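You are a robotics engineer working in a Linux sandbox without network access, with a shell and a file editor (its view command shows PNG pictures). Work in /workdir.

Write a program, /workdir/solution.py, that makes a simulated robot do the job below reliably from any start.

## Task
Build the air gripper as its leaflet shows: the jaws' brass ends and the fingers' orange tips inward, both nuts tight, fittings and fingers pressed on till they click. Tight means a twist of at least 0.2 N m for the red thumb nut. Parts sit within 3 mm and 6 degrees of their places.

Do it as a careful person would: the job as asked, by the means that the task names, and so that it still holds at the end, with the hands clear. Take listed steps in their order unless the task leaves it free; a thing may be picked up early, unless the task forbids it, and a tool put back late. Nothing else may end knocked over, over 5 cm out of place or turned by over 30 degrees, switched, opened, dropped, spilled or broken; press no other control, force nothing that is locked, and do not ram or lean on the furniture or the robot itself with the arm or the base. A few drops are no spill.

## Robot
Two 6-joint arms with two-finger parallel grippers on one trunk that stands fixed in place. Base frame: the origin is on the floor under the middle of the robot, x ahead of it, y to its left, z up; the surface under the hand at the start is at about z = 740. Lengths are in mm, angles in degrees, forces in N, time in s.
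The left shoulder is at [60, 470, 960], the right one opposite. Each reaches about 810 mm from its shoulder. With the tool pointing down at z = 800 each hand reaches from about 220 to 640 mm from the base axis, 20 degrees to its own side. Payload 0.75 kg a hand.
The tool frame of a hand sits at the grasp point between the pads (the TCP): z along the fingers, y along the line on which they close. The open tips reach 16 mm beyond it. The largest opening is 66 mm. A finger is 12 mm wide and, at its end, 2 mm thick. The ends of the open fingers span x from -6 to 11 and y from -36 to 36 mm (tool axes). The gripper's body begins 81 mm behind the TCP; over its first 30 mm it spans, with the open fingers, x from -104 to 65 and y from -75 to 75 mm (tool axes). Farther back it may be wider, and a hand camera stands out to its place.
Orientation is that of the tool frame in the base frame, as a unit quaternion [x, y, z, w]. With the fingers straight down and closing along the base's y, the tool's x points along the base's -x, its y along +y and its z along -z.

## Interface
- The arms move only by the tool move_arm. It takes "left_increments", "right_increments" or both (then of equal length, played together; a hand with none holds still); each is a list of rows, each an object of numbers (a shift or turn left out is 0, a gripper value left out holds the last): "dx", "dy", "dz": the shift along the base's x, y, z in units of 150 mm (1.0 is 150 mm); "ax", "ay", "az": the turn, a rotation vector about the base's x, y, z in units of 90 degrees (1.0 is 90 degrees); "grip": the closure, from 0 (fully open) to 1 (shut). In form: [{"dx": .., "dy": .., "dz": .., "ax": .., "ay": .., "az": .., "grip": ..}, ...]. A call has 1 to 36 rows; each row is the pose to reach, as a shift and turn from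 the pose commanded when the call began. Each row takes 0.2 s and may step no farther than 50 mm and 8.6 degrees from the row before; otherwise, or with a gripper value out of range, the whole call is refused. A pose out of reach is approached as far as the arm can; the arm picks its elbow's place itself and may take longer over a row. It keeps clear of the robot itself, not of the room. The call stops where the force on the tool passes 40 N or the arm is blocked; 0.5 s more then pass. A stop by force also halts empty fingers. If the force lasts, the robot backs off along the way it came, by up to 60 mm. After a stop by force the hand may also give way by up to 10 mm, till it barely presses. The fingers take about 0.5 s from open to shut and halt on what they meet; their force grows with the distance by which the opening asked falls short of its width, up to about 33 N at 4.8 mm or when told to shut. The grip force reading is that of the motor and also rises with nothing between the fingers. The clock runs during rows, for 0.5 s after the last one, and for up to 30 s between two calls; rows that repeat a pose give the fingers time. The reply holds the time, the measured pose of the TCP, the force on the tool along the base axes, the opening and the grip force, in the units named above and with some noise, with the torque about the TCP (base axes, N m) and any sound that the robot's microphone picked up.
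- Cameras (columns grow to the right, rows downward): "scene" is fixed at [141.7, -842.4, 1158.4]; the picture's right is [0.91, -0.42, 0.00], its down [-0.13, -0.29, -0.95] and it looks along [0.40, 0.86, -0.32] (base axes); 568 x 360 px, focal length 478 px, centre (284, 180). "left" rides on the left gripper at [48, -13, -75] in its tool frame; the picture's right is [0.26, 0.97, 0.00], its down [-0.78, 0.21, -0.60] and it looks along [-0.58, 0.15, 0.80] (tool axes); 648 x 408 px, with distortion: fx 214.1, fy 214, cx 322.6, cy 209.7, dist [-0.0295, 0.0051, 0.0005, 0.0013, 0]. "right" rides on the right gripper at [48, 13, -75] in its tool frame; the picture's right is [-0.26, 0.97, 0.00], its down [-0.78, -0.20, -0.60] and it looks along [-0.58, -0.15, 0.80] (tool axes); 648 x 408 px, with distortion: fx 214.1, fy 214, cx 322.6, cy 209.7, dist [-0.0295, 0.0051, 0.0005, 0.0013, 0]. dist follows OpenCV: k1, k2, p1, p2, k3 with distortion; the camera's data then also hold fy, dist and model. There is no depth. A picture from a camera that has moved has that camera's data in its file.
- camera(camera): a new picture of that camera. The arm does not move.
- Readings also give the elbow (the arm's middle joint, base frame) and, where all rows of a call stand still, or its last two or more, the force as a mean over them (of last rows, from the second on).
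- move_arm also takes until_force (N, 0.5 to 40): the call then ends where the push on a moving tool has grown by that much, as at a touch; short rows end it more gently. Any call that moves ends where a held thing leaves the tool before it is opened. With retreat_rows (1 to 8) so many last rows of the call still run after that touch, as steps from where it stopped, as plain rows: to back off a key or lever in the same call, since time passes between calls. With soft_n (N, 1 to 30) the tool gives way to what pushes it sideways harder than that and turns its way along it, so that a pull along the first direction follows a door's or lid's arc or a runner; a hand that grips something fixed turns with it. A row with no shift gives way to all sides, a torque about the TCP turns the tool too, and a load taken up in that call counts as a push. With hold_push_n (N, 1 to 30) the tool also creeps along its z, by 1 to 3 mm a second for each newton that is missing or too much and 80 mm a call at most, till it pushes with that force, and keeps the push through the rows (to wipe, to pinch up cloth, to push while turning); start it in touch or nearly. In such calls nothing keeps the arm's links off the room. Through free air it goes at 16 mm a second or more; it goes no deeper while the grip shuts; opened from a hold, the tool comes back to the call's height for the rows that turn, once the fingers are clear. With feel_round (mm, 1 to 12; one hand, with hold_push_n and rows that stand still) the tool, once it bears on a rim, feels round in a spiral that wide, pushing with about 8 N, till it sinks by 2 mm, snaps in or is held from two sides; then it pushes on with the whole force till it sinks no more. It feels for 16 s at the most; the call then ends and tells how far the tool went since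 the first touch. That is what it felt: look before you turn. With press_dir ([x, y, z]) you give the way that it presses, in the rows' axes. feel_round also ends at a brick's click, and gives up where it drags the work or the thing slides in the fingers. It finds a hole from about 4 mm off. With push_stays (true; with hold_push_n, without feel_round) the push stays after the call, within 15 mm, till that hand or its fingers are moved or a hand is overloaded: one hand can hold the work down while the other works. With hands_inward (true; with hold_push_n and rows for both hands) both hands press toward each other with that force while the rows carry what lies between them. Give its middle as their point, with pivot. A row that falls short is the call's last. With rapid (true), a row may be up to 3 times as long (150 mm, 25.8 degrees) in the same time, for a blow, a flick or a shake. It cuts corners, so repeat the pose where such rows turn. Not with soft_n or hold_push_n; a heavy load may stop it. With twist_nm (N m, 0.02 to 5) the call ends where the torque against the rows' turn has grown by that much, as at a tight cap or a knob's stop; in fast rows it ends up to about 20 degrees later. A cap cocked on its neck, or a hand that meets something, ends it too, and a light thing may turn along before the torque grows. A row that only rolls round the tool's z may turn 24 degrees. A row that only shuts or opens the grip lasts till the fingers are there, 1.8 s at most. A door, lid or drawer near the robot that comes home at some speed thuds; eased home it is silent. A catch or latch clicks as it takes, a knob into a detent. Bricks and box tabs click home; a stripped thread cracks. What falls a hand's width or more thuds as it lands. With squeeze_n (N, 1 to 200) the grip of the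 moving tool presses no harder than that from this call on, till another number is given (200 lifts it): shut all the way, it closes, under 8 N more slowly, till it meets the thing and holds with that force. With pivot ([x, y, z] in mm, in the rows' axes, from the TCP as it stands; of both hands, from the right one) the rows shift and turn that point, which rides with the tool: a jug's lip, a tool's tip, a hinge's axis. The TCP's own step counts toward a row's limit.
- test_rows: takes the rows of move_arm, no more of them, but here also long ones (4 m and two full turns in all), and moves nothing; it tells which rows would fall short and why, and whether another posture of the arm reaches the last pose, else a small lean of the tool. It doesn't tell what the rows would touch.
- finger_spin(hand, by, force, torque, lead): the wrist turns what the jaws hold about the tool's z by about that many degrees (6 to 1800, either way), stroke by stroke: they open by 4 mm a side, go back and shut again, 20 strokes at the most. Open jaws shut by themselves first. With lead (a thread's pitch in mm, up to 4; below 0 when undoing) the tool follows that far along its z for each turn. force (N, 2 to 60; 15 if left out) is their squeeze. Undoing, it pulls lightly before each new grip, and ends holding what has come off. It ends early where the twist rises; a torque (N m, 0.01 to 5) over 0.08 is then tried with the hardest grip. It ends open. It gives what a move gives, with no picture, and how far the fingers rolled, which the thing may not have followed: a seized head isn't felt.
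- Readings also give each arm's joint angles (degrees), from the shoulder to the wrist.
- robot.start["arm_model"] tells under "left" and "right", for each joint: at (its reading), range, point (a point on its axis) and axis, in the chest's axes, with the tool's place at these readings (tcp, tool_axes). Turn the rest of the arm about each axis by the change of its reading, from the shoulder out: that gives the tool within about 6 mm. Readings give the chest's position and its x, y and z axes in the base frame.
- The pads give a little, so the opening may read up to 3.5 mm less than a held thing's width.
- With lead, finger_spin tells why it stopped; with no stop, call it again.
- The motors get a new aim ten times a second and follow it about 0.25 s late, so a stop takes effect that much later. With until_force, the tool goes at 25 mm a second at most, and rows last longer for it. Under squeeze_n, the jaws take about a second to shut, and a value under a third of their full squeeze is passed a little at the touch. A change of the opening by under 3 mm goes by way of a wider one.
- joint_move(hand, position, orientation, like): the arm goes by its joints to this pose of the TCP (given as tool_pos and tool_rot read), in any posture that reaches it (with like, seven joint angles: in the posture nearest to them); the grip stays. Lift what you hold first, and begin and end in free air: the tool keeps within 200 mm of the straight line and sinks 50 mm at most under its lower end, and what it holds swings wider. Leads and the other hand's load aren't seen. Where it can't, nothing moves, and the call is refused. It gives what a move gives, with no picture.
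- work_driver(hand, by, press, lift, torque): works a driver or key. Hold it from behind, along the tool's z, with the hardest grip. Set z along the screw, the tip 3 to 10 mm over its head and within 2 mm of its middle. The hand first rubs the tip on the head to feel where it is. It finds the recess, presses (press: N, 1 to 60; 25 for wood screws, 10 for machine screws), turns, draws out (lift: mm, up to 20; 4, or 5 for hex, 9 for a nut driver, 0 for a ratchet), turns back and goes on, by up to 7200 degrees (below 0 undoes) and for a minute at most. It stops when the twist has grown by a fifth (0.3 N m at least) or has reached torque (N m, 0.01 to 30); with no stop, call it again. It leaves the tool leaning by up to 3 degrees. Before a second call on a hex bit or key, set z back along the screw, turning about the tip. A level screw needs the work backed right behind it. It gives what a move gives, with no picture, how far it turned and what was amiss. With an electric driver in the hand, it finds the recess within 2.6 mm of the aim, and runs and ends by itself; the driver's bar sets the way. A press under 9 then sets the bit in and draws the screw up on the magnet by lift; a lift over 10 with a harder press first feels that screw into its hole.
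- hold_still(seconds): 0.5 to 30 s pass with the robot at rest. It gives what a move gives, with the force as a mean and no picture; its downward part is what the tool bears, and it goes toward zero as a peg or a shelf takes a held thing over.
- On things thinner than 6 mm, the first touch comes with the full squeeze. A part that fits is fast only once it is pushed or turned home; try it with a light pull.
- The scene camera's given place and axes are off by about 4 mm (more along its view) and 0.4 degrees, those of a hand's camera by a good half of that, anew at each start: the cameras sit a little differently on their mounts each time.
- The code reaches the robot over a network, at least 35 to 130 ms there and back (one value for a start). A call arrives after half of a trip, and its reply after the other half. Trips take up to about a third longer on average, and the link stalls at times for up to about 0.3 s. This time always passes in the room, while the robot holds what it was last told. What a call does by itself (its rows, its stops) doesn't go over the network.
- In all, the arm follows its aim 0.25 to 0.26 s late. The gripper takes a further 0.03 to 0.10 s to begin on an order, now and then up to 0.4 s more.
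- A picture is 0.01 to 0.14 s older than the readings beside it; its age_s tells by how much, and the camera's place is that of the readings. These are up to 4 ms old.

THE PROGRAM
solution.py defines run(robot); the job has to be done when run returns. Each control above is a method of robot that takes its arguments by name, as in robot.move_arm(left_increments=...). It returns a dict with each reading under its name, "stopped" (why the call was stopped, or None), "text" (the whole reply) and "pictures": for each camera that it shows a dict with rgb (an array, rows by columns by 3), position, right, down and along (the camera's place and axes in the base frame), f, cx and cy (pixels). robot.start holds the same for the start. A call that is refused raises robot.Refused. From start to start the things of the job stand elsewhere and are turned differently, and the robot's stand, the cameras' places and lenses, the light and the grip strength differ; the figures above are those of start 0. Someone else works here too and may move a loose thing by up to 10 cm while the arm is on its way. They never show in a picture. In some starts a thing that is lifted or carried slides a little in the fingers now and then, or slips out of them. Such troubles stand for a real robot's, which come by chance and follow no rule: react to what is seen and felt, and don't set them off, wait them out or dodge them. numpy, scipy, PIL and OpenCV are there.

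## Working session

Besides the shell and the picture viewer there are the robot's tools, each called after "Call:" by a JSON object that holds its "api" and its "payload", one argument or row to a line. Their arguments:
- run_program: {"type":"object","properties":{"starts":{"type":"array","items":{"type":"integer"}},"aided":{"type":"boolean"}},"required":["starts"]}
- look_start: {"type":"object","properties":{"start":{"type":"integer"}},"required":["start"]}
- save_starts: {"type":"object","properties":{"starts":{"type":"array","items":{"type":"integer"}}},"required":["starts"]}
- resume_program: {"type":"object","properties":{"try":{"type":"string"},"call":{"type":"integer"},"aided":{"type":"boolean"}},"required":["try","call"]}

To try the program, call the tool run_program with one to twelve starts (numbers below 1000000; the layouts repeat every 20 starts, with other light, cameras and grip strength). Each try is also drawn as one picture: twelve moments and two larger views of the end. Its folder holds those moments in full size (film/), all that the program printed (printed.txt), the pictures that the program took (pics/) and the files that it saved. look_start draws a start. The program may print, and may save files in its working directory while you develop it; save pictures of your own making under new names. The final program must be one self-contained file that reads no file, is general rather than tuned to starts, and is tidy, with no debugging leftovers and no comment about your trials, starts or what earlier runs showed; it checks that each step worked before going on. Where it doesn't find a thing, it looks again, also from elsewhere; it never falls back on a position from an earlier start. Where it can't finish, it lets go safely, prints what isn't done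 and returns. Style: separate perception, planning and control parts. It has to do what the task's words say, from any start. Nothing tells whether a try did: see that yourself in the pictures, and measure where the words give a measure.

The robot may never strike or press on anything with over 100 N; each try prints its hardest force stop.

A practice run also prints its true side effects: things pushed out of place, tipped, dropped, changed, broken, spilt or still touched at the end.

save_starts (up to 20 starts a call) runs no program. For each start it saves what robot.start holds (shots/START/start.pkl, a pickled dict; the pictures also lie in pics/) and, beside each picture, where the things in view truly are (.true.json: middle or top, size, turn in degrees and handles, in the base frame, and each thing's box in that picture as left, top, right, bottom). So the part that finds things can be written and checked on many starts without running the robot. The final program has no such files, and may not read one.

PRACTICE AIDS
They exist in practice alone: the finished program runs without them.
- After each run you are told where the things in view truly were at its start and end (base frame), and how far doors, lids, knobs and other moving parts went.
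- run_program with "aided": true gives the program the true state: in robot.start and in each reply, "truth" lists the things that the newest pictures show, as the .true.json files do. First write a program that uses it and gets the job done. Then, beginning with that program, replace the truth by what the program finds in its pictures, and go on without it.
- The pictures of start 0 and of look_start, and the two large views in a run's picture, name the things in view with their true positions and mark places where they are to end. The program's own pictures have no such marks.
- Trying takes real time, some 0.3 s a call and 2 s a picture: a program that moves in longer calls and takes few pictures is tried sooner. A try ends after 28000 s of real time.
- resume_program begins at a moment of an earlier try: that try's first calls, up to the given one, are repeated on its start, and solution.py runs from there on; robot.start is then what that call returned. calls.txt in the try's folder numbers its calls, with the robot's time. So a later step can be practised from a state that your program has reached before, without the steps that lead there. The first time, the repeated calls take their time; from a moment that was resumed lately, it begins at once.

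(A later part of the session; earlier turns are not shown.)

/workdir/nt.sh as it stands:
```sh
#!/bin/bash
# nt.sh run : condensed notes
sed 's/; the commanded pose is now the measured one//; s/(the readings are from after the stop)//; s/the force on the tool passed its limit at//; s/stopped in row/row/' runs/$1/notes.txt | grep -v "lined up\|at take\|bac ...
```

```bash
cd /workdir; for s in 24 32 33; do echo == $s; ./nt.sh 016_start$s | grep -v "in hand\|closed" | cut -c1-170; done
```

```text
== 24
[12 34s] NAMES ['fitting', 'sensor', 'nut', 'piston']
[12 34s] DROP fitting
[14 40s]    sight fitting 0.45  est-true [-0.  -0.5  0. ] z 745 yaw 128 tilt 0/0
[21 54s]    ?? NEW PLACE air fitting [460.0, -283.0, 747.0] yaw 84.0 tilt 90 [737.0, 756.0]
[21 54s] LOST fitting [ 444.9 -304.6  807.4]
[41 111s] FOUND fitting True 0.42 [ 443.  -286.8  747.1] 176 91
[41 111s] PLAN fitting right lean 90  yaw 177 (array([ 436.2, -262.1]), 90) 5
[43 125s]    sight fitting 0.34  est-true [ 0.5 -0.2  0.2] z 737 yaw 84 tilt 90/90
[49 136s]    ?? NEW PLACE locating dowel [648.0, -537.0, 761.0] yaw -90.0 tilt 0 [744.0, 778.0]
[49 136s]    sight fitting(held) MISS  est-true [0.7 0.1 0.9] z 751 yaw 62 tilt 87/89
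[50 138s] down, off [ 0.4 -0.3  0.   0.5 -0.1  0. ] [-6.7 -2.3  8.1]
[52 142s] PLAN fitting right lean 55  yaw 150 (array([ 450., -270.]), 0) 75
[54 146s]    sight fitting MISS  est-true [-1.7 -1.8  0.1] z 738 yaw 60 tilt 90/90
[54 146s] LOST fitting [ 434.5 -261.8  747.1]
[54 146s] SETBACK the fitting isn't where it was
[64 186s] FOUND fitting True 0.36 [ 436.2 -261.1  747.1] -30 89
[64 186s] PLAN fitting right lean 55  yaw 152 (array([ 450., -270.]), 0) 99
[66 194s]    sight fitting MISS  est-true [ 0.1 -0.6  0.3] z 738 yaw 60 tilt 90/89
[66 194s] LOST fitting [ 436.1 -261.2  747.1]
[66 194s] SETBACK the fitting isn't where it was
[74 215s] FOUND fitting True 0.35 [ 436.5 -259.8  747. ] 138 90
[74 215s] PLAN fitting right lean 55  yaw 150 (array([ 450., -270.]), 0) 125
[76 223s]    sight fitting MISS  est-true [ 0.2  0.3 -0. ] z 738 yaw 60 tilt 90/90
[76 223s] LOST fitting [ 436.4 -259.8  747. ]
[76 223s] SETBACK the fitting isn't where it was
[86 250s] FOUND fitting True 0.35 [ 436.1 -261.4  747.1] -25 89
[86 250s] PLAN fitting right lean 55  yaw 153 (array([ 450., -270.]), 0) 149
[88 258s]    sight fitting MISS  est-true [ 0.1 -0.8  0.2] z 738 yaw 60 tilt 90/89
[88 258s] LOST fitting [ 436.  -261.5  747.1]
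[88 258s] SETBACK the fitting isn't where it was
[91 264s]    sight fitting MISS  est-true [ 0.1 -0.8  0.2] z 738 yaw 60 tilt 90/89
[91 264s] DROP sensor
[93 271s]    sight sensor 0.48  est-true [-0.3 -0.  -0.3] z 744 yaw 128 tilt 0/0
[100 283s]    ?? NEW PLACE yellow sensor [443.0, -320.0, 747.0] yaw -39.0 tilt 90 [738.0, 755.0]
[100 283s]    ?? NEW PLACE air fitting [439.0, -287.0, 747.0] yaw -122.0 tilt 90 [737.0, 756.0]
[100 283s] LOST sensor [ 477.1 -305.5  805.8]
[104 288s] FOUND sensor True 0.44 [ 432.9 -339.   745.1] 52 87
[106 292s] FOUND fitting True 0.37 [ 428.6 -279.2  746.6] 149 93
[106 292s] PLAN sensor right lean 85  yaw -123 (array([ 410. , -221.7]), 87) 8
[108 310s]    sight sensor 0.49  est-true [ 0.2 -0.8 -0. ] z 738 yaw -39 tilt 90/87
[114 320s]    sight sensor(held) 0.39  est-true [-0.3  1.  -1.3] z 752 yaw 0 tilt 90/90
[115 323s] down, off [-0.1 -2.2  1.3  0.2 -0.4  0.1] [1.5 0.2 7. ]
[117 326s] PLAN sensor right lean -50  yaw 90 (array([ 410., -200.]), 0) 75
[120 336s]    sight sensor 0.47  est-true [ 0.5 -0.1 -0.7] z 738 yaw -1 tilt 90/88
[127 354s]    sight sensor(held) 0.54  est-true [ 0.8  0.1 -0.1] z 757 yaw 153 tilt 1/1
[128 357s] down, off [-0.6  0.1  0.   0.3  0.1 -0.2] [0.7 2.4 5.7]
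[131 360s]    sight sensor 0.53  est-true [ 1.  -0.2 -0.3] z 740 yaw 153 tilt 0/0
[131 360s] DROP nut
[133 366s]    sight nut 0.47  est-true [0.5 0.3 0.7] z 756 yaw 128 tilt 0/0
[140 379s]    ?? NEW PLACE red thumb nut [329.0, -379.0, 754.0] yaw 95.0 tilt 180 [740.0, 767.0]
[140 379s] LOST nut [ 404.2 -405.2  808.2]
[144 384s] FOUND nut True 0.45 [ 331.2 -379.4  767.3] 179 179
[144 384s] PLAN nut right lean 140  yaw -166 (array([ 416.7, -381.6]), 90) 69
[146 416s]    ?? NEW PLACE steel shaft [480.0, -595.0, 760.0] yaw -90.0 tilt 0 [754.0, 766.0]
[146 416s]    sight nut 0.40  est-true [ 0.9 -0.5  0.8] z 740 yaw 95 tilt 180/179
[152 430s]    sight nut(held) 0.33  est-true [1.5 0.4 0.8] z 748 yaw -150 tilt 88/89
[153 433s] down, off [-1.5  0.4 -0.3 -0.3  0.1  0.4] [ 2.1 -0.7  7.4]
[155 436s] PLAN nut right lean 55  yaw -61 (array([ 410., -370.]), 0) 76
[157 443s]    sight nut 0.42  est-true [0.4 0.4 0.5] z 737 yaw -151 tilt 90/89
[163 456s]    sight nut(held) 0.54  est-true [ 0.8 -0.5  0.5] z 751 yaw -121 tilt 1/2
[164 459s] down, off [-0.8  0.7 -0.9 -0.5 -0.2  0. ] [ 2.9 -1.1  9. ]
[167 462s]    sight nut MISS  est-true [0.1 0.1 0.4] z 740 yaw -121 tilt 0/0
[167 462s] DROP piston
[170 476s]    sight piston 0.44  est-true [ 1.5 -0.3  0.2] z 756 yaw 128 tilt 0/0
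[177 488s]    ?? NEW PLACE gripper piston [260.0, -87.0, 757.0] yaw 119.0 tilt 0 [740.0, 775.0]
[177 488s] LOST piston [296.5 -88.8 797.1]
[182 497s] FOUND piston True 0.42 [261.6 -87.  740. ] 0 0
[182 497s] PLAN piston right lean 0  yaw -120 (array([ 310., -120.]), 0) 0
[184 504s]    sight piston 0.49  est-true [1.4 0.3 0.3] z 740 yaw 119 tilt 0/0
[190 513s]    sight piston(held) 0.56  est-true [ 1.1  0.1 -0.2] z 755 yaw 119 tilt 0/0
[191 516s] down, off [-1.2 -2.1 -0.1 -0.2  0.1 -0. ] [-4.9 -7.6  8. ]
[194 520s]    sight piston 0.53  est-true [1.4 0.6 0.4] z 740 yaw 118 tilt 0/0
[195 524s] END real 1057 cpu 199
== 32
[8 21s] NAMES ['jaw', 'finger', 'jaw', 'finger']
[8 21s] DROP jaw
[10 29s]    sight jaw 0.53  est-true [-2.2 -2.8  0.3] z 740 yaw 101 tilt 0/0
[17 41s]    ?? NEW PLACE sliding jaw [427.0, -243.0, 748.0] yaw 130.0 tilt 90 [740.0, 756.0]
[17 41s] LOST jaw [ 435.3 -285.6  808.5]
[21 46s] FOUND jaw True 0.54 [ 411.6 -252.8  748.4] 63 91
[21 46s] PLAN jaw right lean 90  yaw -140 (array([ 428.3, -239.8]), 93) 13
[23 80s]    sight jaw 0.59  est-true [-1.9 -2.6  0.4] z 740 yaw 130 tilt 90/91
[29 91s]    sight jaw(held) 0.49  est-true [-1.5 -3.1 -1.1] z 752 yaw 59 tilt 93/93
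[30 94s] down, off [-0.6 -1.1  1.8  0.1  0.2 -0.1] [ 2.8  1.5 10. ]
[32 97s] PLAN jaw right lean 55  yaw 150 (array([ 437., -250.]), 0) 81
[34 101s]    sight jaw 0.54  est-true [-1.  -2.9 -0.6] z 738 yaw 60 tilt 96/94
[40 116s]    sight jaw(held) 0.51  est-true [-2.2 -1.7 -0. ] z 755 yaw -179 tilt 2/2
[41 119s] down, off [-1.9  0.3 -1.1 -0.   0.1  0.3] [-0.4 -0.2  6.4]
[44 122s]    sight jaw 0.50  est-true [-2.3 -1.9  0.3] z 740 yaw -179 tilt 0/0
[44 122s] DROP finger
[45 130s]    ?? NEW PLACE locating dowel [648.0, -537.0, 761.0] yaw -90.0 tilt 0 [744.0, 778.0]
[46 130s]    sight finger 0.53  est-true [-1.6 -3.3  0. ] z 740 yaw 94 tilt 0/0
[53 143s]    ?? NEW PLACE gripper finger [379.0, -355.0, 749.0] yaw -7.0 tilt 90 [740.0, 759.0]
[53 143s] LOST finger [ 426.9 -412.6  808.2]
[57 147s] FOUND finger True 0.49 [ 378.2 -384.   749.9] 53 89
[57 147s] PLAN finger right lean -50  yaw 82 (array([ 400. , -374.3]), 0) 70
[59 161s]    sight finger 0.54  est-true [-3.1 -2.6  1.1] z 740 yaw -7 tilt 90/90
[65 175s]    sight finger(held) 0.47  est-true [-2.  -3.3  2.1] z 750 yaw 89 tilt 2/2
[66 178s] down, off [-0.5  0.4 -2.1 -0.5 -0.8 -0.1] [10.   1.5 11.4]
[69 181s]    sight finger 0.42  est-true [-2.1 -2.8 -0.1] z 740 yaw 89 tilt 0/0
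[69 181s] DROP jaw
[71 186s]    sight jaw 0.59  est-true [-2.9 -3.5  0.2] z 740 yaw -61 tilt 0/0
[78 199s]    ?? NEW PLACE sliding jaw [222.0, -335.0, 752.0] yaw 48.0 tilt 102 [736.0, 768.0]
[78 199s] LOST jaw [ 290.  -361.2  815.9]
[82 204s] FOUND jaw True 0.65 [ 229.4 -326.   750.4] -43 100
[82 204s] PLAN jaw right lean -100  yaw -133 (array([ 303.4, -327.8]), 96) 13
[84 236s]    sight jaw 0.54  est-true [-2.9 -2.2 -0.9] z 736 yaw 48 tilt 102/100
[87 241s] SETBACK the fingers don't hold the part
[87 241s] LOST jaw [ 230.3 -326.3  750.8]
[91 248s] FOUND jaw True 0.39 [ 230.6 -326.4  750.6] -43 101
[91 248s] PLAN jaw right lean -110  yaw -133 (array([ 303.4, -317.8]), 96) 18
[93 280s]    sight jaw 0.55  est-true [-2.5 -2.4 -0.6] z 736 yaw 48 tilt 102/101
[98 290s]    ?? NEW PLACE sliding jaw [262.0, -352.0, 748.0] yaw 148.0 tilt 96 [738.0, 757.0]
[98 290s]    !! move_arm row 7 (right hand): the held thing left the tool
[98 290s] SETBACK in deliver row 7 (right hand): the held thing left the tool
[98 290s] SETBACK the fingers don't hold the part
[98 290s] LOST jaw [ 245.2 -323.2  830.4]
[102 296s] FOUND jaw True 0.6 [ 265.  -340.4  748.7] 51 94
[102 296s] PLAN jaw right lean 90  yaw 58 (array([ 284.9, -324.7]), 93) 39
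[104 331s]    sight jaw 0.60  est-true [-2.7 -2.8 -0.3] z 738 yaw 148 tilt 96/95
[111 346s]    sight jaw(held) 0.60  est-true [-2.9 -2.4  0.1] z 751 yaw -30 tilt 92/94
[112 348s] down, off [-0.5  0.3  0.8  0.  -0.1  0.1] [1.6 1.1 9.4]
[114 352s] PLAN jaw right lean 60  yaw -120 (array([ 287.4, -311.5]), 0) 82
[116 356s]    sight jaw 0.77  est-true [-2.2 -2.4 -0.6] z 738 yaw -30 tilt 96/93
[122 370s]    sight jaw(held) 0.60  est-true [-2.5 -2.9  0.1] z 772 yaw -150 tilt 2/2
[123 372s] down, off [ -0.3  -0.8 -33.2   1.6   0.2  -0.1] [-2.2 -3.4  3.9]
[124 373s]    ?? NEW PLACE sliding jaw [293.0, -305.0, 755.0] yaw -150.0 tilt 0 [740.0, 771.0]
[126 375s]    sight jaw 0.60  est-true [-2.5 -3.5  0.3] z 740 yaw -150 tilt 0/0
[126 375s] DROP finger
[128 383s]    sight finger 0.64  est-true [-1.7 -2.6 -0.2] z 740 yaw -82 tilt 0/0
[135 396s]    ?? NEW PLACE gripper finger [348.0, -128.0, 749.0] yaw -44.0 tilt 90 [740.0, 759.0]
[135 396s] LOST finger [ 411.8 -133.   806. ]
[139 402s] FOUND finger True 0.49 [ 367.8 -116.2  749.8] 54 89
[139 402s] PLAN finger right lean -90  yaw -134 (array([405.3, -82. ]), 90) 4
[141 432s]    sight finger 0.61  est-true [-2.2 -2.6  1.2] z 740 yaw -44 tilt 90/90
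[147 443s]    sight finger(held) 0.66  est-true [-1.9 -1.6  0.2] z 749 yaw -60 tilt 90/90
[148 446s] down, off [ 0.4  0.3 -0.6  0.2 -0.2 -0.3] [-6.5 -7.1  7.7]
[150 449s] PLAN finger right lean 60  yaw 30 (array([382.8, -85.1]), 0) 83
[153 459s]    sight finger 0.54  est-true [-2.3 -2.2  1.1] z 740 yaw -60 tilt 90/89
[160 477s]    sight finger(held) 0.68  est-true [-2.  -2.1  0.7] z 748 yaw 60 tilt 4/3
[161 481s] down, off [-1.  -1.  -1.  -0.   0.4 -0.5] [0.1 0.1 4.2]
[164 484s]    sight finger 0.49  est-true [-1.3 -2.8 -0.1] z 740 yaw 60 tilt 0/0
[165 491s] END real 1041 cpu 231
== 33
[10 29s]    ?? NEW PLACE locating dowel [592.0, -537.0, 761.0] yaw -90.0 tilt 0 [744.0, 778.0]
[10 29s] NAMES ['piston', 'finger', 'cover', 'nut']
[10 29s] DROP piston
[13 38s]    sight piston 0.46  est-true [0.7 5.2 0.5] z 756 yaw 105 tilt 0/0
[18 45s]    !! move_arm row 1 (left hand): the held thing left the tool
[18 45s] SETBACK row 1 (left hand): the held thing left the tool
[18 45s] LOST piston [490.   97.4 778. ]
[22 51s] FOUND piston True 0.51 [489.5  98.7 756. ] 0 0
[22 51s] PLAN piston left lean 5  yaw 135 (array([310., -60.]), 0) 7
[24 57s]    sight piston 0.41  est-true [0.4 4.9 0.4] z 756 yaw 101 tilt 0/0
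[30 68s]    sight piston(held) 0.47  est-true [-0.2  3.   0.1] z 752 yaw 86 tilt 0/2
[31 71s] down, off [-2.   0.4 -0.7  0.5 -0.2 -0.4] [-7.1 14.1  4.6]
[34 74s]    sight piston 0.51  est-true [0.1 4.1 0.3] z 740 yaw 85 tilt 0/0
[34 74s] DROP finger
[37 83s]    sight finger 0.55  est-true [-1.   5.5 -0.1] z 740 yaw 117 tilt 0/0
[44 96s]    ?? NEW PLACE gripper finger [262.0, -184.0, 749.0] yaw -91.0 tilt 90 [740.0, 759.0]
[44 96s] LOST finger [ 322.3 -238.5  817.6]
[48 100s] FOUND finger True 0.47 [ 288.1 -187.2  750.1] 107 90
[48 100s] PLAN finger right lean -55  yaw 180 (array([ 294.9, -212.8]), 0) 71
[50 115s]    sight finger MISS  est-true [0.4 3.2 0.8] z 740 yaw -91 tilt 90/90
[50 115s] LOST finger [ 288.1 -187.1  750.1]
[50 115s] SETBACK the finger isn't where it was
[54 124s] FOUND finger True 0.55 [ 288.1 -186.7  750. ] 53 90
[54 124s] PLAN finger right lean -45  yaw 180 (array([ 294.9, -212.8]), 0) 75
[56 136s]    sight finger MISS  est-true [0.3 3.3 1.2] z 740 yaw -91 tilt 90/90
[56 136s] LOST finger [ 288.1 -186.7  750.1]
[56 136s] SETBACK the finger isn't where it was
[60 146s] FOUND finger True 0.56 [ 288.2 -186.7  750.1] 36 90
[60 146s] PLAN finger right lean 50  yaw 0 (array([ 287.2, -214.9]), 0) 77
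[63 162s]    sight finger 0.43  est-true [0.1 3.1 1.3] z 740 yaw -91 tilt 90/89
[66 166s] SETBACK the fingers don't hold the part
[66 166s] LOST finger [ 287.9 -189.2  750.2]
[71 176s] FOUND finger True 0.56 [ 288.  -186.8  750.5] 34 90
[71 176s] PLAN finger right lean 60  yaw -1 (array([ 294.9, -207.2]), 0) 78
[74 192s]    sight finger 0.42  est-true [0.  3.1 2. ] z 740 yaw -91 tilt 90/89
[77 195s] SETBACK the fingers don't hold the part
[77 195s] LOST finger [ 287.8 -191.   750.9]
[82 205s] FOUND finger True 0.56 [ 287.9 -186.9  750.8] 47 90
[82 205s] PLAN finger right lean -55  yaw 179 (array([ 294.9, -212.8]), 0) 95
[84 217s]    sight finger MISS  est-true [0.1 3.  2. ] z 740 yaw -91 tilt 90/90
[84 217s] LOST finger [ 287.9 -187.   750.8]
[84 217s] SETBACK the finger isn't where it was
[87 222s]    sight finger MISS  est-true [0.1 3.  2. ] z 740 yaw -91 tilt 90/90
[87 222s] DROP cover
[89 230s]    sight cover 0.54  est-true [0.7 3.9 0.4] z 752 yaw -92 tilt 0/0
[96 244s]    ?? NEW PLACE blue cover plate [453.0, -393.0, 749.0] yaw 179.0 tilt 6 [740.0, 758.0]
[96 244s] LOST cover [ 460.6 -416.3  806.5]
[102 252s] FOUND cover True 0.39 [ 450.5 -389.6  751.9] -91 0
[104 257s] FOUND finger True 0.55 [ 287.9 -186.9  750.2] 41 89
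[104 257s] PLAN cover right lean 0  yaw 180 (array([ 460., -380.]), 0) 9
[106 269s]    sight cover 0.32  est-true [0.7 4.  5.2] z 740 yaw 179 tilt 6/0
[112 278s]    sight cover(held) 0.45  est-true [0.8 4.1 1.3] z 742 yaw 179 tilt 6/5
[113 281s] down, off [-2.3 -1.  -6.  -0.4  0.5 -0.1] [-11.   -1.8  19.5]
[116 283s]    sight cover MISS  est-true [ 1.5  4.1 -7.5] z 740 yaw 179 tilt 6/0
[116 283s] DROP nut
[118 290s]    sight nut 0.46  est-true [-0.9  3.8  0.6] z 756 yaw 105 tilt 0/0
[125 302s]    ?? NEW PLACE red thumb nut [417.0, -291.0, 753.0] yaw 74.0 tilt 180 [740.0, 767.0]
[125 302s] LOST nut [ 487.6 -323.6  807. ]
[129 307s] FOUND nut True 0.41 [ 417.9 -285.6  767.2] 178 179
[129 307s] PLAN nut right lean 140  yaw 163 (array([ 471.6, -296.7]), 90) 70
[130 340s]    ?? NEW PLACE jaw guide [314.0, -303.0, 748.0] yaw -104.0 tilt 0 [740.0, 756.0]
[131 340s] FOUND guide True 0.5 [ 313.5 -298.1  740. ] -14 0
[131 340s]    sight nut 0.42  est-true [0.7 5.4 1. ] z 740 yaw 74 tilt 180/179
[138 356s]    sight nut(held) 0.34  est-true [ 1.9  6.1 -0.5] z 750 yaw -120 tilt 88/89
[139 358s] down, off [ 0.  -0.1 -0.6  0.1 -0.1  0.3] [-10.5  -2.8   6.9]
[141 361s] PLAN nut right lean 55  yaw -31 (array([ 420., -250.]), 0) 75
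[143 368s]    sight nut 0.41  est-true [1.7 7.3 0.6] z 737 yaw -120 tilt 90/88
[149 380s]    sight nut(held) 0.55  est-true [1.7 5.2 0.7] z 751 yaw -152 tilt 3/1
[150 383s] down, off [-0.4 -2.2 -1.  -0.5 -0.   0.4] [-7.5 -2.8  9.9]
[153 385s]    sight nut MISS  est-true [1.  6.5 0.4] z 740 yaw -152 tilt 0/0
[154 394s] END real 806 cpu 150
```

```bash
cd /workdir && ls && wc -l src/*.py && cat build.sh && cat src/i_job.py
```

```text
build.sh
cams3.pkl
dev.py
devtail.py
dims1.py
ed.py
ex.py
ex1.py
ex2.py
ex_base.py
exd.py
fd.py
fd1.py
fd2.py
lg.py
mont.py
nt.sh
old
pics
runs
shots
solution.py
src
st3.py
start0
t1.py
t10.py
t11.py
t12.py
t13.py
t14.py
t15.py
t16.py
t17.py
t18.py
t2.py
t3.py
t4.py
t5.py
t6.py
t7.py
t8.py
t9.py
v
vw.py
   177 src/a_geometry.py
   134 src/b_shapes.py
   176 src/c_models.py
   245 src/d_vision.py
   135 src/e_filter.py
   365 src/f_world.py
   388 src/g_planning.py
   127 src/h_control.py
   439 src/i_job.py
  2186 total
#!/bin/bash
# usage: build.sh experiment.py [run call]   |   build.sh final
cd /workdir
if [ "$1" = final ]; then cat src/*.py | grep -v '# dev$' > solution.py; else
{ cat src/*.py devtail.py; if [ -n "$2" ]; then echo "RESUME=('$2',$3)"; else echo "RESUME=None"; fi; cat $1; } > solution.py; fi
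python3 -c "import ast;ast.parse(open('solution.py').read())" && wc -l solution.py


# ======================================================================================
# Control: the job
# ======================================================================================

PARKS = {"left": tool_pose((270, 300, 980)), "right": tool_pose((320, -330, 960))}
LOOKOUTS = {
    "left": [((400, 110, 925), 0), ((330, 130, 925), 0), ((480, 130, 925), 30)],
    "right": [((420, -130, 925), 0), ((400, -300, 925), 0), ((560, -300, 925), 0), ((540, -230, 925), 60),
              ((560, -340, 900), -50), ((600, -260, 900), 20), ((330, -220, 925), -40)],
}
ROUND_ABOUT = [((-45, 0), 0), ((-120, 0), 0), ((10, -70), 50), ((0, 70), -50), ((50, 0), 0)]
TRAVEL_FLOOR = TABLE_Z + 40
WIDE_SEARCH = (1.0, 4.0)
MOST_RISE = 3.5
MOST_CARRIES, MOST_STROKES, FIRM_STROKES = 10, 60, 4
LONG_STROKE, SHORT_STROKE = 296, 48
FIRST_TWIST, FIRM_TWIST, MOST_TWIST = 0.15, 0.28, 0.5
NUT_HOLD = HOLDS["nut"][0]
NUT_OPENING = NUT_HOLD.width + 12


class Unfinished(Exception):
    """The job can't go on."""


class Job:
    def __init__(self, robot):
        self.robot, self.world = robot, World(robot.start)
        self.planner = Planner(self.world)
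        self.arms = {side: Arm(robot, hand) for side, hand in self.world.hands.items()}
        self.seats = seats_in_order(self.world.one("body"))
        self.parked = set()

    # Getting about

    def hulls(self, arm, opening=None):
        load = self.world.held_by(arm.hand)
        hulls = hand_hulls(round(opening or arm.hand.width))
        return hulls + [Hull(apply(load.place.value, load.kind.corners))] if load else hulls

    def travel(self, arm, goal, opening=None):
        arm.travel(self.planner.room(floor=TRAVEL_FLOOR), goal, self.hulls(arm, opening), opening)

    def park(self, arm):
        for _ in range(3):
            if arm.side not in self.parked:
                try:
                    self.travel(arm, PARKS[arm.side])
                    self.parked.add(arm.side)
                except Setback:
                    arm.lift(40)

    def go(self, arm, goal, opening=None):
        """Takes one hand to a pose, after the other has made room."""
        for other in self.arms.values():
            if other is not arm:
                self.park(other)
        self.parked.discard(arm.side)
        self.travel(arm, within_reach(arm.hand.linkage, goal), opening)

    def line_up(self, arm, goal, tolerance):
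        """Sinks to a pose in free air, and corrects what it is off sideways."""
        for _ in range(3):
            arm.approach(goal, 3.0 if arm.tool[2, 3] - goal[2, 3] < 25 else 6.0)
            off = gap(goal, arm.tool)
            note("lined up", off)  # dev
            if np.linalg.norm(off[:2]) < tolerance:
                return
            goal = raised(goal, -min(1.0, off[2] + 1.0)) if off[2] > -1 else goal

    def back_off(self, arm, opening, height=28):
        with contextlib.suppress(Setback):
            arm.set_opening(opening)
        arm.settle()
        arm.lift(height)

    # Looking

    def look(self, arm, *but):
        """Takes a picture and learns from it of all things, but for the given ones."""
        reply = self.robot.camera(camera=arm.side)
        view = self.world.take_in(reply["pictures"][arm.side], arm.side, *but)
        _looked(self, view, reply, but)  # dev
        return view

    def look_from(self, side, spot, yaw):
        arm, room = self.arms[side], self.planner.room()
        tool = tool_pose(spot, yaw)
        while room.clearance(within_reach(arm.hand.linkage, tool, EASY_SLACK), hand_hulls(OPEN_WIDTH)) < 20:
            tool = raised(tool, 10)
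        with contextlib.suppress(Setback):
            self.go(arm, within_reach(arm.hand.linkage, tool, 20.0), OPEN_WIDTH)
        return self.look(arm)

    def survey(self):
        world = self.world
        for spot, yaw in LOOKOUTS["left"]:
            world.find(self.look_from("left", spot, yaw), "board")
            if world.one("board").known:
                break
        for number, (spot, yaw) in enumerate(LOOKOUTS["right"]):
            view = self.look_from("right", spot, yaw)
            world.find(view, "body")
            world.find_leaflet(view)
            for name in ("guide", "cover", *(("finger", "jaw") if number > 0 else ())):
                world.find(view, name)
            if all(thing.known for thing in world.things):
                break
        _report(self)  # dev
        self.seek_missing()
        if not world.one("body").known:
            raise Unfinished("the body wasn't found")

    def seek(self, thing):
        """Looks for a thing round the place where it was last, then all over the table."""
        lookouts = [(side, spot, yaw) for side in LOOKOUTS for spot, yaw in LOOKOUTS[side]]
        if thing.met:
            last = thing.pose[:2, 3]
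            side = "left" if last[1] > 0 else "right"
            lookouts.sort(key=lambda lookout: np.linalg.norm(lookout[1][:2] - last))
            lookouts[:0] = [(side, (*(last + shift), TABLE_Z + 90), yaw) for shift, yaw in ROUND_ABOUT]
        thing.sought = True
        for lookout in lookouts:
            self.world.find(self.look_from(*lookout), thing.kind.name, thorough=True)
            if thing.known:
                return

    def seek_missing(self):
        for thing in self.world.things:
            if thing.kind.keys and not thing.known and not thing.sought:
                self.seek(thing)

    def sight_goal(self, plan):
        """Sees from close by that the thing is about where the plan takes it from."""
        thing, planned = plan.thing, plan.take
        view = self.look(self.arms[plan.side], thing)
        seen = self.world.observe(view, thing, WIDE_SEARCH)
        _sighted(self, view, thing)  # dev
        if not seen:
            self.world.lose(thing)
            self.world.find(view, thing.kind.name, thorough=True)
        if not seen or np.abs(gap(plan.take, planned)).max() > 10:
            raise Setback(f"the {thing.kind.name} isn't where it was")

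    def sight_load(self, plan):
        """Sees how the thing sits in the fingers."""
        arm = self.arms[plan.side]
        self.check_grip(arm, plan.hold)
        view = self.look(arm)
        self.world.observe(view, plan.thing, WIDE_SEARCH)
        _sighted(self, view, plan.thing)  # dev
        note("in hand", gap(plan.thing.place.value, inverse(plan.grasp)))  # dev

    def rise(self, arm, thing):
        """How far a part is seen above its place. A part that seems high or doesn't show gets a second look."""
        rises = []
        for _ in range(2):
            rise = self.world.rise(self.look(arm, thing), thing)
            if rise is not None and rise < MOST_RISE:
                return rise
            rises.append(rise)
            arm.lift(15)
        return 0.0 if None in rises else min(rises)

    # Taking and putting

    @staticmethod
    def check_grip(arm, hold):
        if not -4.5 < arm.hand.width - hold.width < 2.5:
            raise Setback("the fingers don't hold the part")

    def pick(self, plan):
        arm, thing = self.arms[plan.side], plan.thing
        clearing = plan.clearing(thing.pose)
        self.go(arm, raised(plan.take, clearing + 10), min(plan.hold.width + GRASP_PLAY, OPEN_WIDTH))
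        self.sight_goal(plan)
        self.line_up(arm, raised(plan.take, clearing), 3.5)
        arm.approach(plan.take)
        note("at take, off", gap(plan.take, arm.tool))  # dev
        arm.set_opening(0)
        note("closed", arm.hand.width, arm.reply[arm.side + "_grasp_force"], gap(plan.take, arm.tool))  # dev
        self.world.take_up(thing, arm.hand, plan.spin, plan.hold.point, plan.grasp)
        self.check_grip(arm, plan.hold)
        arm.lift(22)
        if plan.seat:
            self.sight_load(plan)

    def let_go(self, plan, place, shift):
        arm = self.arms[plan.side]
        self.world.put_down(plan.thing, place, shift)
        self.back_off(arm, plan.hold.width + RELEASE_PLAY, plan.clearing(place) + 4)

    def set_down(self, plan):
        arm, thing = self.arms[plan.side], plan.thing
        self.go(arm, raised(plan.put, 14))
        self.sight_load(plan)
        if not self.planner.suits(plan):
            raise Setback("the place on the mat isn't free any more")
        plan.goal = levelled(thing.pose, plan.goal)
        arm.glide(raised(plan.put, -2), 3.0)
        note("down, off", gap(plan.put, arm.tool), arm.force)  # dev
        self.let_go(plan, levelled(thing.pose, plan.goal), 1.5)
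        thing.staged = not lies(thing.pose)

    # Fitting the parts

    def height(self, plan):
        """How far the held part still is above where the hand is to bring it."""
        return self.arms[plan.side].tool[2, 3] - plan.put[2, 3]

    def sink(self, plan, height, stir):
        """Lowers the part to a height. If it catches, it is stirred under that light push."""
        arm = self.arms[plan.side]
        goal = raised(plan.put, height)
        arm.glide(goal, 3.0)
        note("sunk to", round(height, 1), gap(goal, arm.tool), arm.force)  # dev
        if self.height(plan) < max(height + 3.2, 3.0):
            return
        angles = np.radians(np.arange(0, 541, 36))
        arm.follow([nudged(goal, np.r_[radius * np.cos(angle), radius * np.sin(angle), 0, 0, 0, 0])
                    for angle, radius in zip(angles, stir * np.sin(angles / 3) ** 2)])
        note("STIRRED", gap(goal, arm.tool), arm.force)  # dev
        if self.height(plan) > max(height + 3.2, 3.0):
            raise Setback(f"the {plan.seat.name} catches on its way in")

    def press_home(self, plan):
        """Pushes harder and harder until the part clicks."""
        arm = self.arms[plan.side]
        for beyond in (9, 15, 22, 30):
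            if arm.clicked:
                break
            arm.glide(raised(plan.put, -beyond), 3.0)
            note("pushed, off", gap(plan.put, arm.tool), arm.force)  # dev
        arm.ease()
        note("eased, off", gap(plan.put, arm.tool), arm.force)  # dev
        if not arm.clicked:
            raise Setback(f"the {plan.seat.name} doesn't click")

    def insert(self, plan, attempt):
        arm, seat = self.arms[plan.side], plan.seat
        mouth = seat.depth - seat.short
        if attempt == 0 or apart(plan.put, arm.tool) > 15:
            self.go(arm, raised(plan.put, mouth + 16))
            self.sight_load(plan)
        self.line_up(arm, raised(plan.put, mouth + 8), 5.0)
        self.sight_load(plan)
        if not self.planner.suits(plan):
            raise Setback(f"the {seat.name} sits badly in the fingers")
        self.line_up(arm, raised(plan.put, mouth + 4), 1.5)
        arm.clicked = False
        for height in np.linspace(mouth - 5, -3, int((mouth - 2) / 7) + 1 + (mouth > 4)):
            self.sink(plan, height, 3.0 + attempt)
        self.check_grip(arm, plan.hold)
        if seat.clicks:
            self.press_home(plan)
        if seat.threaded:
            arm.follow(self.planner.arc(arm.hand.true_for(arm.aim), seat.pose[:3, 3], -1, SHORT_STROKE))
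        self.let_go(plan, plan.end if seat.threaded else seat.pose @ plan.goal, 0.5)
        self.check_seat(plan)

    def check_seat(self, plan):
        arm, thing, seat = self.arms[plan.side], plan.thing, plan.seat
        rise = self.rise(arm, thing)
        note("SEATED", seat.name, round(rise, 1))  # dev
        if rise > MOST_RISE or seat.clicks and not arm.clicked:
            self.world.put_down(thing, raised(thing.pose, rise), 0.5)
            raise Setback(f"the {seat.name} didn't stay down")
        thing.seat, seat.part = seat, thing

    # Tightening the nuts

    def wind_back(self, seat, height, stroke, depth):
        """Brings the open hand round the nut to where a clockwise stroke begins, and returns that stroke."""
        arm, axis = self.arms["right"], seat.pose[:3, 3]
        start = self.planner.winding_grasp(seat, height, stroke, depth)
        if np.linalg.norm(gap(start, arm.tool)[:3]) > 20 or arm.tool[2, 3] > start[2, 3] + 12:
            self.go(arm, raised(start, 24), NUT_OPENING)
            self.look(arm, seat.part)
            self.line_up(arm, raised(start, 16), 2.5)
        else:
            tools = [start] + self.planner.arc(start, axis, -1, LONG_STROKE)
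            here = np.argmax([tool[:3, 1] @ arm.tool[:3, 1] for tool in tools])
            arm.follow(tools[here::-1], NUT_OPENING)
            arm.settle()
        note("back", gap(start, arm.tool))  # dev
        if np.abs(gap(start, arm.tool)[:3]).max() > 3.0:
            arm.approach(start, 3.0)
        return self.planner.arc(start, axis, -1, stroke)

    def run_down(self, seat, height):
        """One long stroke. Returns the nut's new height and whether it has begun to resist."""
        arm = self.arms["right"]
        stroke = self.wind_back(seat, height, min(360 * height / THREAD_PITCH + SHORT_STROKE, LONG_STROKE), 2)
        resists = not arm.follow(stroke, 0, twist_nm=FIRST_TWIST)
        if not resists:
            self.check_grip(arm, NUT_HOLD)
        left_out = (angle_about(UP, stroke[-1][:3, 1], arm.tool[:3, 1]) + 20) % 360 - 20
        note("turned", round(ARC_STEP * len(stroke) - left_out), "RESISTS" * resists, "height", round(height, 1), "twist", round(arm.twist, 2), arm.force, arm.hand.width, gap(stroke[-1], arm.tool), _nut(seat))  # dev
        return max(height - THREAD_PITCH * (ARC_STEP * len(stroke) - left_out) / 360, 0.0), resists

    def wrench(self, seat, height):
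        """One short stroke with a deep grip, step by step. Returns the highest twist once the grip has settled."""
        arm = self.arms["right"]
        stroke = self.wind_back(seat, height, SHORT_STROKE, 7)
        arm.set_opening(0)
        twists = []
        for tool, short in itertools.product(stroke, (ARC_STEP / 2, 0)):
            arm.follow([about(seat.pose[:3, 3], short * UP) @ tool])
            self.check_grip(arm, NUT_HOLD)
            twists.append(arm.twist)
            if arm.twist > MOST_TWIST:
                break
        note("wrenched", " ".join(f"{t:.2f}" for t in twists), arm.force, arm.hand.width, gap(tool, arm.tool), _nut(seat))  # dev
        return max(twists[2:] or twists)

    def tighten(self, seat):
        """Screws the nut down until it has stood a firm twist in several strokes, and tells whether it has.

        The twist counts from what the wrist reads while the nut turns freely.
        """
        arm, nut = self.arms["right"], seat.part
        height, resists, idle, firm, setbacks = THREAD_LENGTH, False, [0.0], 0, 0
        for _ in range(MOST_STROKES):
            try:
                if height > 0 and not resists:
                    height, resists = self.run_down(seat, height)
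                    idle += [] if resists else [arm.twist]
                else:
                    twist = self.wrench(seat, height) - np.median(idle)
                    resists = twist > FIRST_TWIST + 0.05
                    firm = firm + (twist > FIRM_TWIST) if resists else 0
                setbacks = 0
            except Setback as setback:
                note("SETBACK in tighten", setback)  # dev
                self.back_off(arm, NUT_OPENING)
                setbacks += 1
            if firm == FIRM_STROKES or setbacks == 4:
                break
        self.back_off(arm, NUT_OPENING)
        if setbacks and height > THREAD_LENGTH - 1:
            self.world.lose(nut, nut.pose)
            seat.part = None
            return False
        self.world.put_down(nut, seat.pose, 0.3)
        note("TIGHT", firm, round(np.median(idle), 2), _nut(seat))  # dev
        return self.rise(arm, nut) < MOST_RISE and firm == FIRM_STROKES

    # The whole job

    def deliver(self, plan):
        """Brings the held thing to its seat; if that fails again and again, to the mat, to be taken anew."""
        arm, last = self.arms[plan.side], 5
        for attempt in range(last + 1):
            try:
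                return self.insert(plan, attempt) if plan.seat else self.set_down(plan)
            except Setback as setback:
                if not plan.thing.holder or attempt == last:
                    raise
                print(f"Trying again: {setback}.")
                note("SETBACK in deliver", setback)  # dev
                self.check_grip(arm, plan.hold)
                arm.settle()
                arm.lift(max(plan.seat.depth - plan.seat.short + 10 - self.height(plan), 10) if plan.seat else 15)
                if attempt >= 2 or not self.planner.suits(plan):
                    self.planner.divert(plan)

    def carry_out(self, plan):
        """Tries a plan. After a setback the hand is empty and clear."""
        note("PLAN", plan.thing.kind.name, plan.side, "lean", plan.lean, "*" * plan.hold.skewed, "yaw", round(yaw_of(plan.take)), "seat" if plan.seat else (plan.goal[:2, 3], round(tilt_of(plan.goal))), round(plan.cost))  # dev
        arm, thing, take = self.arms[plan.side], plan.thing, plan.take
        hints = [thing.pose, *([plan.end, plan.seat.pose @ plan.goal] if plan.seat else [])]
        try:
            self.pick(plan)
            self.deliver(plan)
        except Setback as setback:
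            print(f"Starting over with the {thing.kind.name}: {setback}.")
            note("SETBACK", setback)  # dev
            self.planner.failed.append(take)
            if thing.holder:
                self.world.lose(thing, *hints)
            self.back_off(arm, max(arm.opening, plan.hold.width + RELEASE_PLAY))

    def choose(self, seat):
        """The next plan toward filling a seat. A part that is already there comes first."""
        self.seek_missing()
        spare = [thing for thing in self.world.all(seat.name) if not thing.seat]
        for looked_again in (False, True):
            known = [thing for thing in spare if thing.known]
            known = [thing for thing in known if apart(thing.pose, seat.pose) < 12] or known
            plans = list(filter(None, (self.planner.next_move(thing, seat) for thing in known)))
            if plans:
                return min(plans, key=lambda plan: (not plan.seat, plan.cost))
            for thing in spare if not looked_again else ():
                self.world.lose(thing, thing.pose)
                self.seek(thing)
        raise Unfinished(f"no {seat.name} was found within reach")

    def fill(self, seat):
        for _ in range(MOST_CARRIES):
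            self.carry_out(self.choose(seat))
            seat.done = bool(seat.part) and (not seat.threaded or self.tighten(seat))
            if seat.part:
                return
        raise Unfinished(f"the {seat.name} doesn't go to its place")

    def clear_surroundings(self):
        """Parts that the growing gripper would make harder to reach are fetched to the mat first."""
        for name in ("jaw", "finger"):
            last = max(number for number, seat in enumerate(self.seats) if seat.name == name)
            for thing in self.world.all(name):
                if thing.known:
                    now, later = self.planner.to_mat(thing), Planner(self.world, self.seats[:last]).to_mat(thing)
                    if now and (not later or later.cost > now.cost + 3):
                        self.carry_out(now)

    def build(self):
        self.survey()
        self.clear_surroundings()
        for seat in self.seats:
            self.fill(seat)

    def withdraw(self):
        for arm in self.arms.values():
            self.park(arm)


def run(robot):
    robot = _tap(robot)  # dev
    job = Job(robot)
    return _dev_run(job)  # dev
    try:
        job.build()
    except (Unfinished, robot.Refused) as trouble:
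        print(f"Can't go on: {trouble}.")
    job.withdraw()
    undone = [seat.name for seat in job.seats if not seat.done]
    print(f"Not fitted or not tight: {', '.join(undone)}." if undone else "The gripper is built.")
```

```bash
cd /workdir && cat src/h_control.py
```

```text
# ======================================================================================
# Control: one arm
# ======================================================================================

ROW_UNITS = np.array([150.0, 150, 150, 90, 90, 90])
ROW_KEYS = ("dx", "dy", "dz", "ax", "ay", "az")
MOST_ROWS = 34
FRICTION_LAG = np.array([0.1, 1.0, 0.3, 0.22, 0.12, 0.12])


class Setback(Exception):
    """A step didn't go as planned; it may be tried again."""


class Arm:
    """Moves a hand to true poses.

    Friction keeps each joint behind its order by a small angle, in the direction it last turned. The
    order leads by that angle, so that the tool goes straight even where a joint turns round. aim is the
    reading that the present order should give in free air. twist is the torque that the wrist feels
    against a clockwise turn.
    """

    def __init__(self, robot, hand):
        self.robot, self.hand, self.side = robot, hand, hand.side
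        self.aim = hand.read
        self.lead = np.zeros(6)
        self.reply = robot.start  # dev
        self.twist = 0.0
        self.opening = OPEN_WIDTH
        self.clicked = False

    @property
    def tool(self):
        return self.hand.true_for(self.hand.read)

    @property  # dev
    def force(self):  # dev
        return np.array(self.reply[f"{self.side}_ft_force"])  # dev

    def take_in(self, reply):
        self.reply = reply  # dev
        for sound in re.findall("snap|click|pop", reply.get("heard") or ""):
            self.clicked = sound != "pop"
        self.hand.move_to(read_pose(reply, self.side))
        self.hand.width = reply[f"{self.side}_grip_width"]
        self.twist = -self.hand.read[:3, 2] @ reply[f"{self.side}_torque"]
        return reply

    def order(self, aim, lead):
        """The shoulder's friction grows with the reach."""
        linkage = self.hand.linkage
        reach = np.linalg.norm((linkage.wrist(aim) - linkage.shoulder)[:2])
        return linkage.bent(aim, lead * FRICTION_LAG * (1, 0.3 + reach / 800, 1, 1, 1, 1))

    def leading(self, aims, most_lead):
        """Rows for the aims, as (order, aim, lead); a step that is too long for one row takes several."""
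        rows = [(self.order(self.aim, self.lead), self.aim, self.lead)]
        for aim in aims:
            last_order, last_aim, last_lead = rows[-1]
            turned = np.linalg.solve(self.hand.linkage.slopes(aim), gap(aim, last_aim))
            lead = np.clip(last_lead + turned / 0.04, -most_lead, most_lead)
            step = gap(self.order(aim, lead), last_order)
            count = int(max(np.linalg.norm(step[:3]) / 48, np.linalg.norm(step[3:]) / 8.4)) + 1
            rows += [(nudged(last_order, step * k / count), nudged(last_aim, gap(aim, last_aim) * k / count),
                      last_lead + (lead - last_lead) * k / count) for k in range(1, count + 1)]
        return rows[1:]

    def play(self, aims, opening=None, most_lead=1.0, **options):
        """Runs through the aims, in as many calls as it takes. Returns False if the twist asked for stopped it."""
        if opening is not None:
            self.opening = float(np.clip(opening, 0, OPEN_WIDTH))
        rows = self.leading(aims, most_lead)
        while rows:
            start = self.order(self.aim, self.lead)
            steps = [gap(order, start) for order, _, _ in rows[:MOST_ROWS]]
            increments = [dict(zip(ROW_KEYS, (step / ROW_UNITS).tolist()), grip=1 - self.opening / OPEN_WIDTH)
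                          for step in itertools.takewhile(lambda step: np.linalg.norm(step[3:]) < 165, steps)]
            reply = self.take_in(self.robot.move_arm(**{f"{self.side}_increments": increments}, **options))
            _, self.aim, self.lead = rows[len(increments) - 1]
            del rows[:len(increments)]
            if reply["stopped"]:
                self.lead = np.zeros(6)
                self.settle()
                if "torque grew" in reply["stopped"]:
                    return False
                raise Setback(reply["stopped"])
        return True

    def settle(self):
        """Takes the reading as the aim; right only where the tool hangs free."""
        self.aim = self.hand.read

    def ease(self):
        """Takes the push off without any pull: the order goes to where the tool is."""
        self.play([self.hand.read], most_lead=0.0)

    def follow(self, tools, opening=None, **options):
        """Runs through true poses, after the fingers have gone to the opening if one is given."""
        aims = [self.aim] * (opening is not None) + [self.hand.read_for(tool) for tool in tools]
        return self.play(aims, opening, **options)

    def glide(self, tool, pace):
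        """Goes straight to a true pose, by about pace mm a row."""
        step = gap(self.hand.read_for(tool), self.aim)
        count = int(max(np.linalg.norm(step[:3]) / pace, np.linalg.norm(step[3:]) / min(0.5 * pace, 8))) + 1
        self.play([nudged(self.aim, step * (k + 1) / count) for k in range(count)])

    def approach(self, tool, pace=4.0):
        """Glides through free air."""
        self.glide(tool, pace)
        self.settle()

    def travel(self, room, goal, hulls, opening=None):
        tools = way(self.hand.linkage, room, hulls, self.hand.true_for(self.aim), goal)
        self.play([self.hand.read_for(tool) for tool in tools], opening)
        self.settle()

    def lift(self, height):
        """Rises as far as it is let; the step after it finds out what is amiss."""
        with contextlib.suppress(Setback):
            self.approach(within_reach(self.hand.linkage, raised(self.tool, height), 7.0), 6.0)

    def set_opening(self, opening):
        self.play([self.aim], opening)
```

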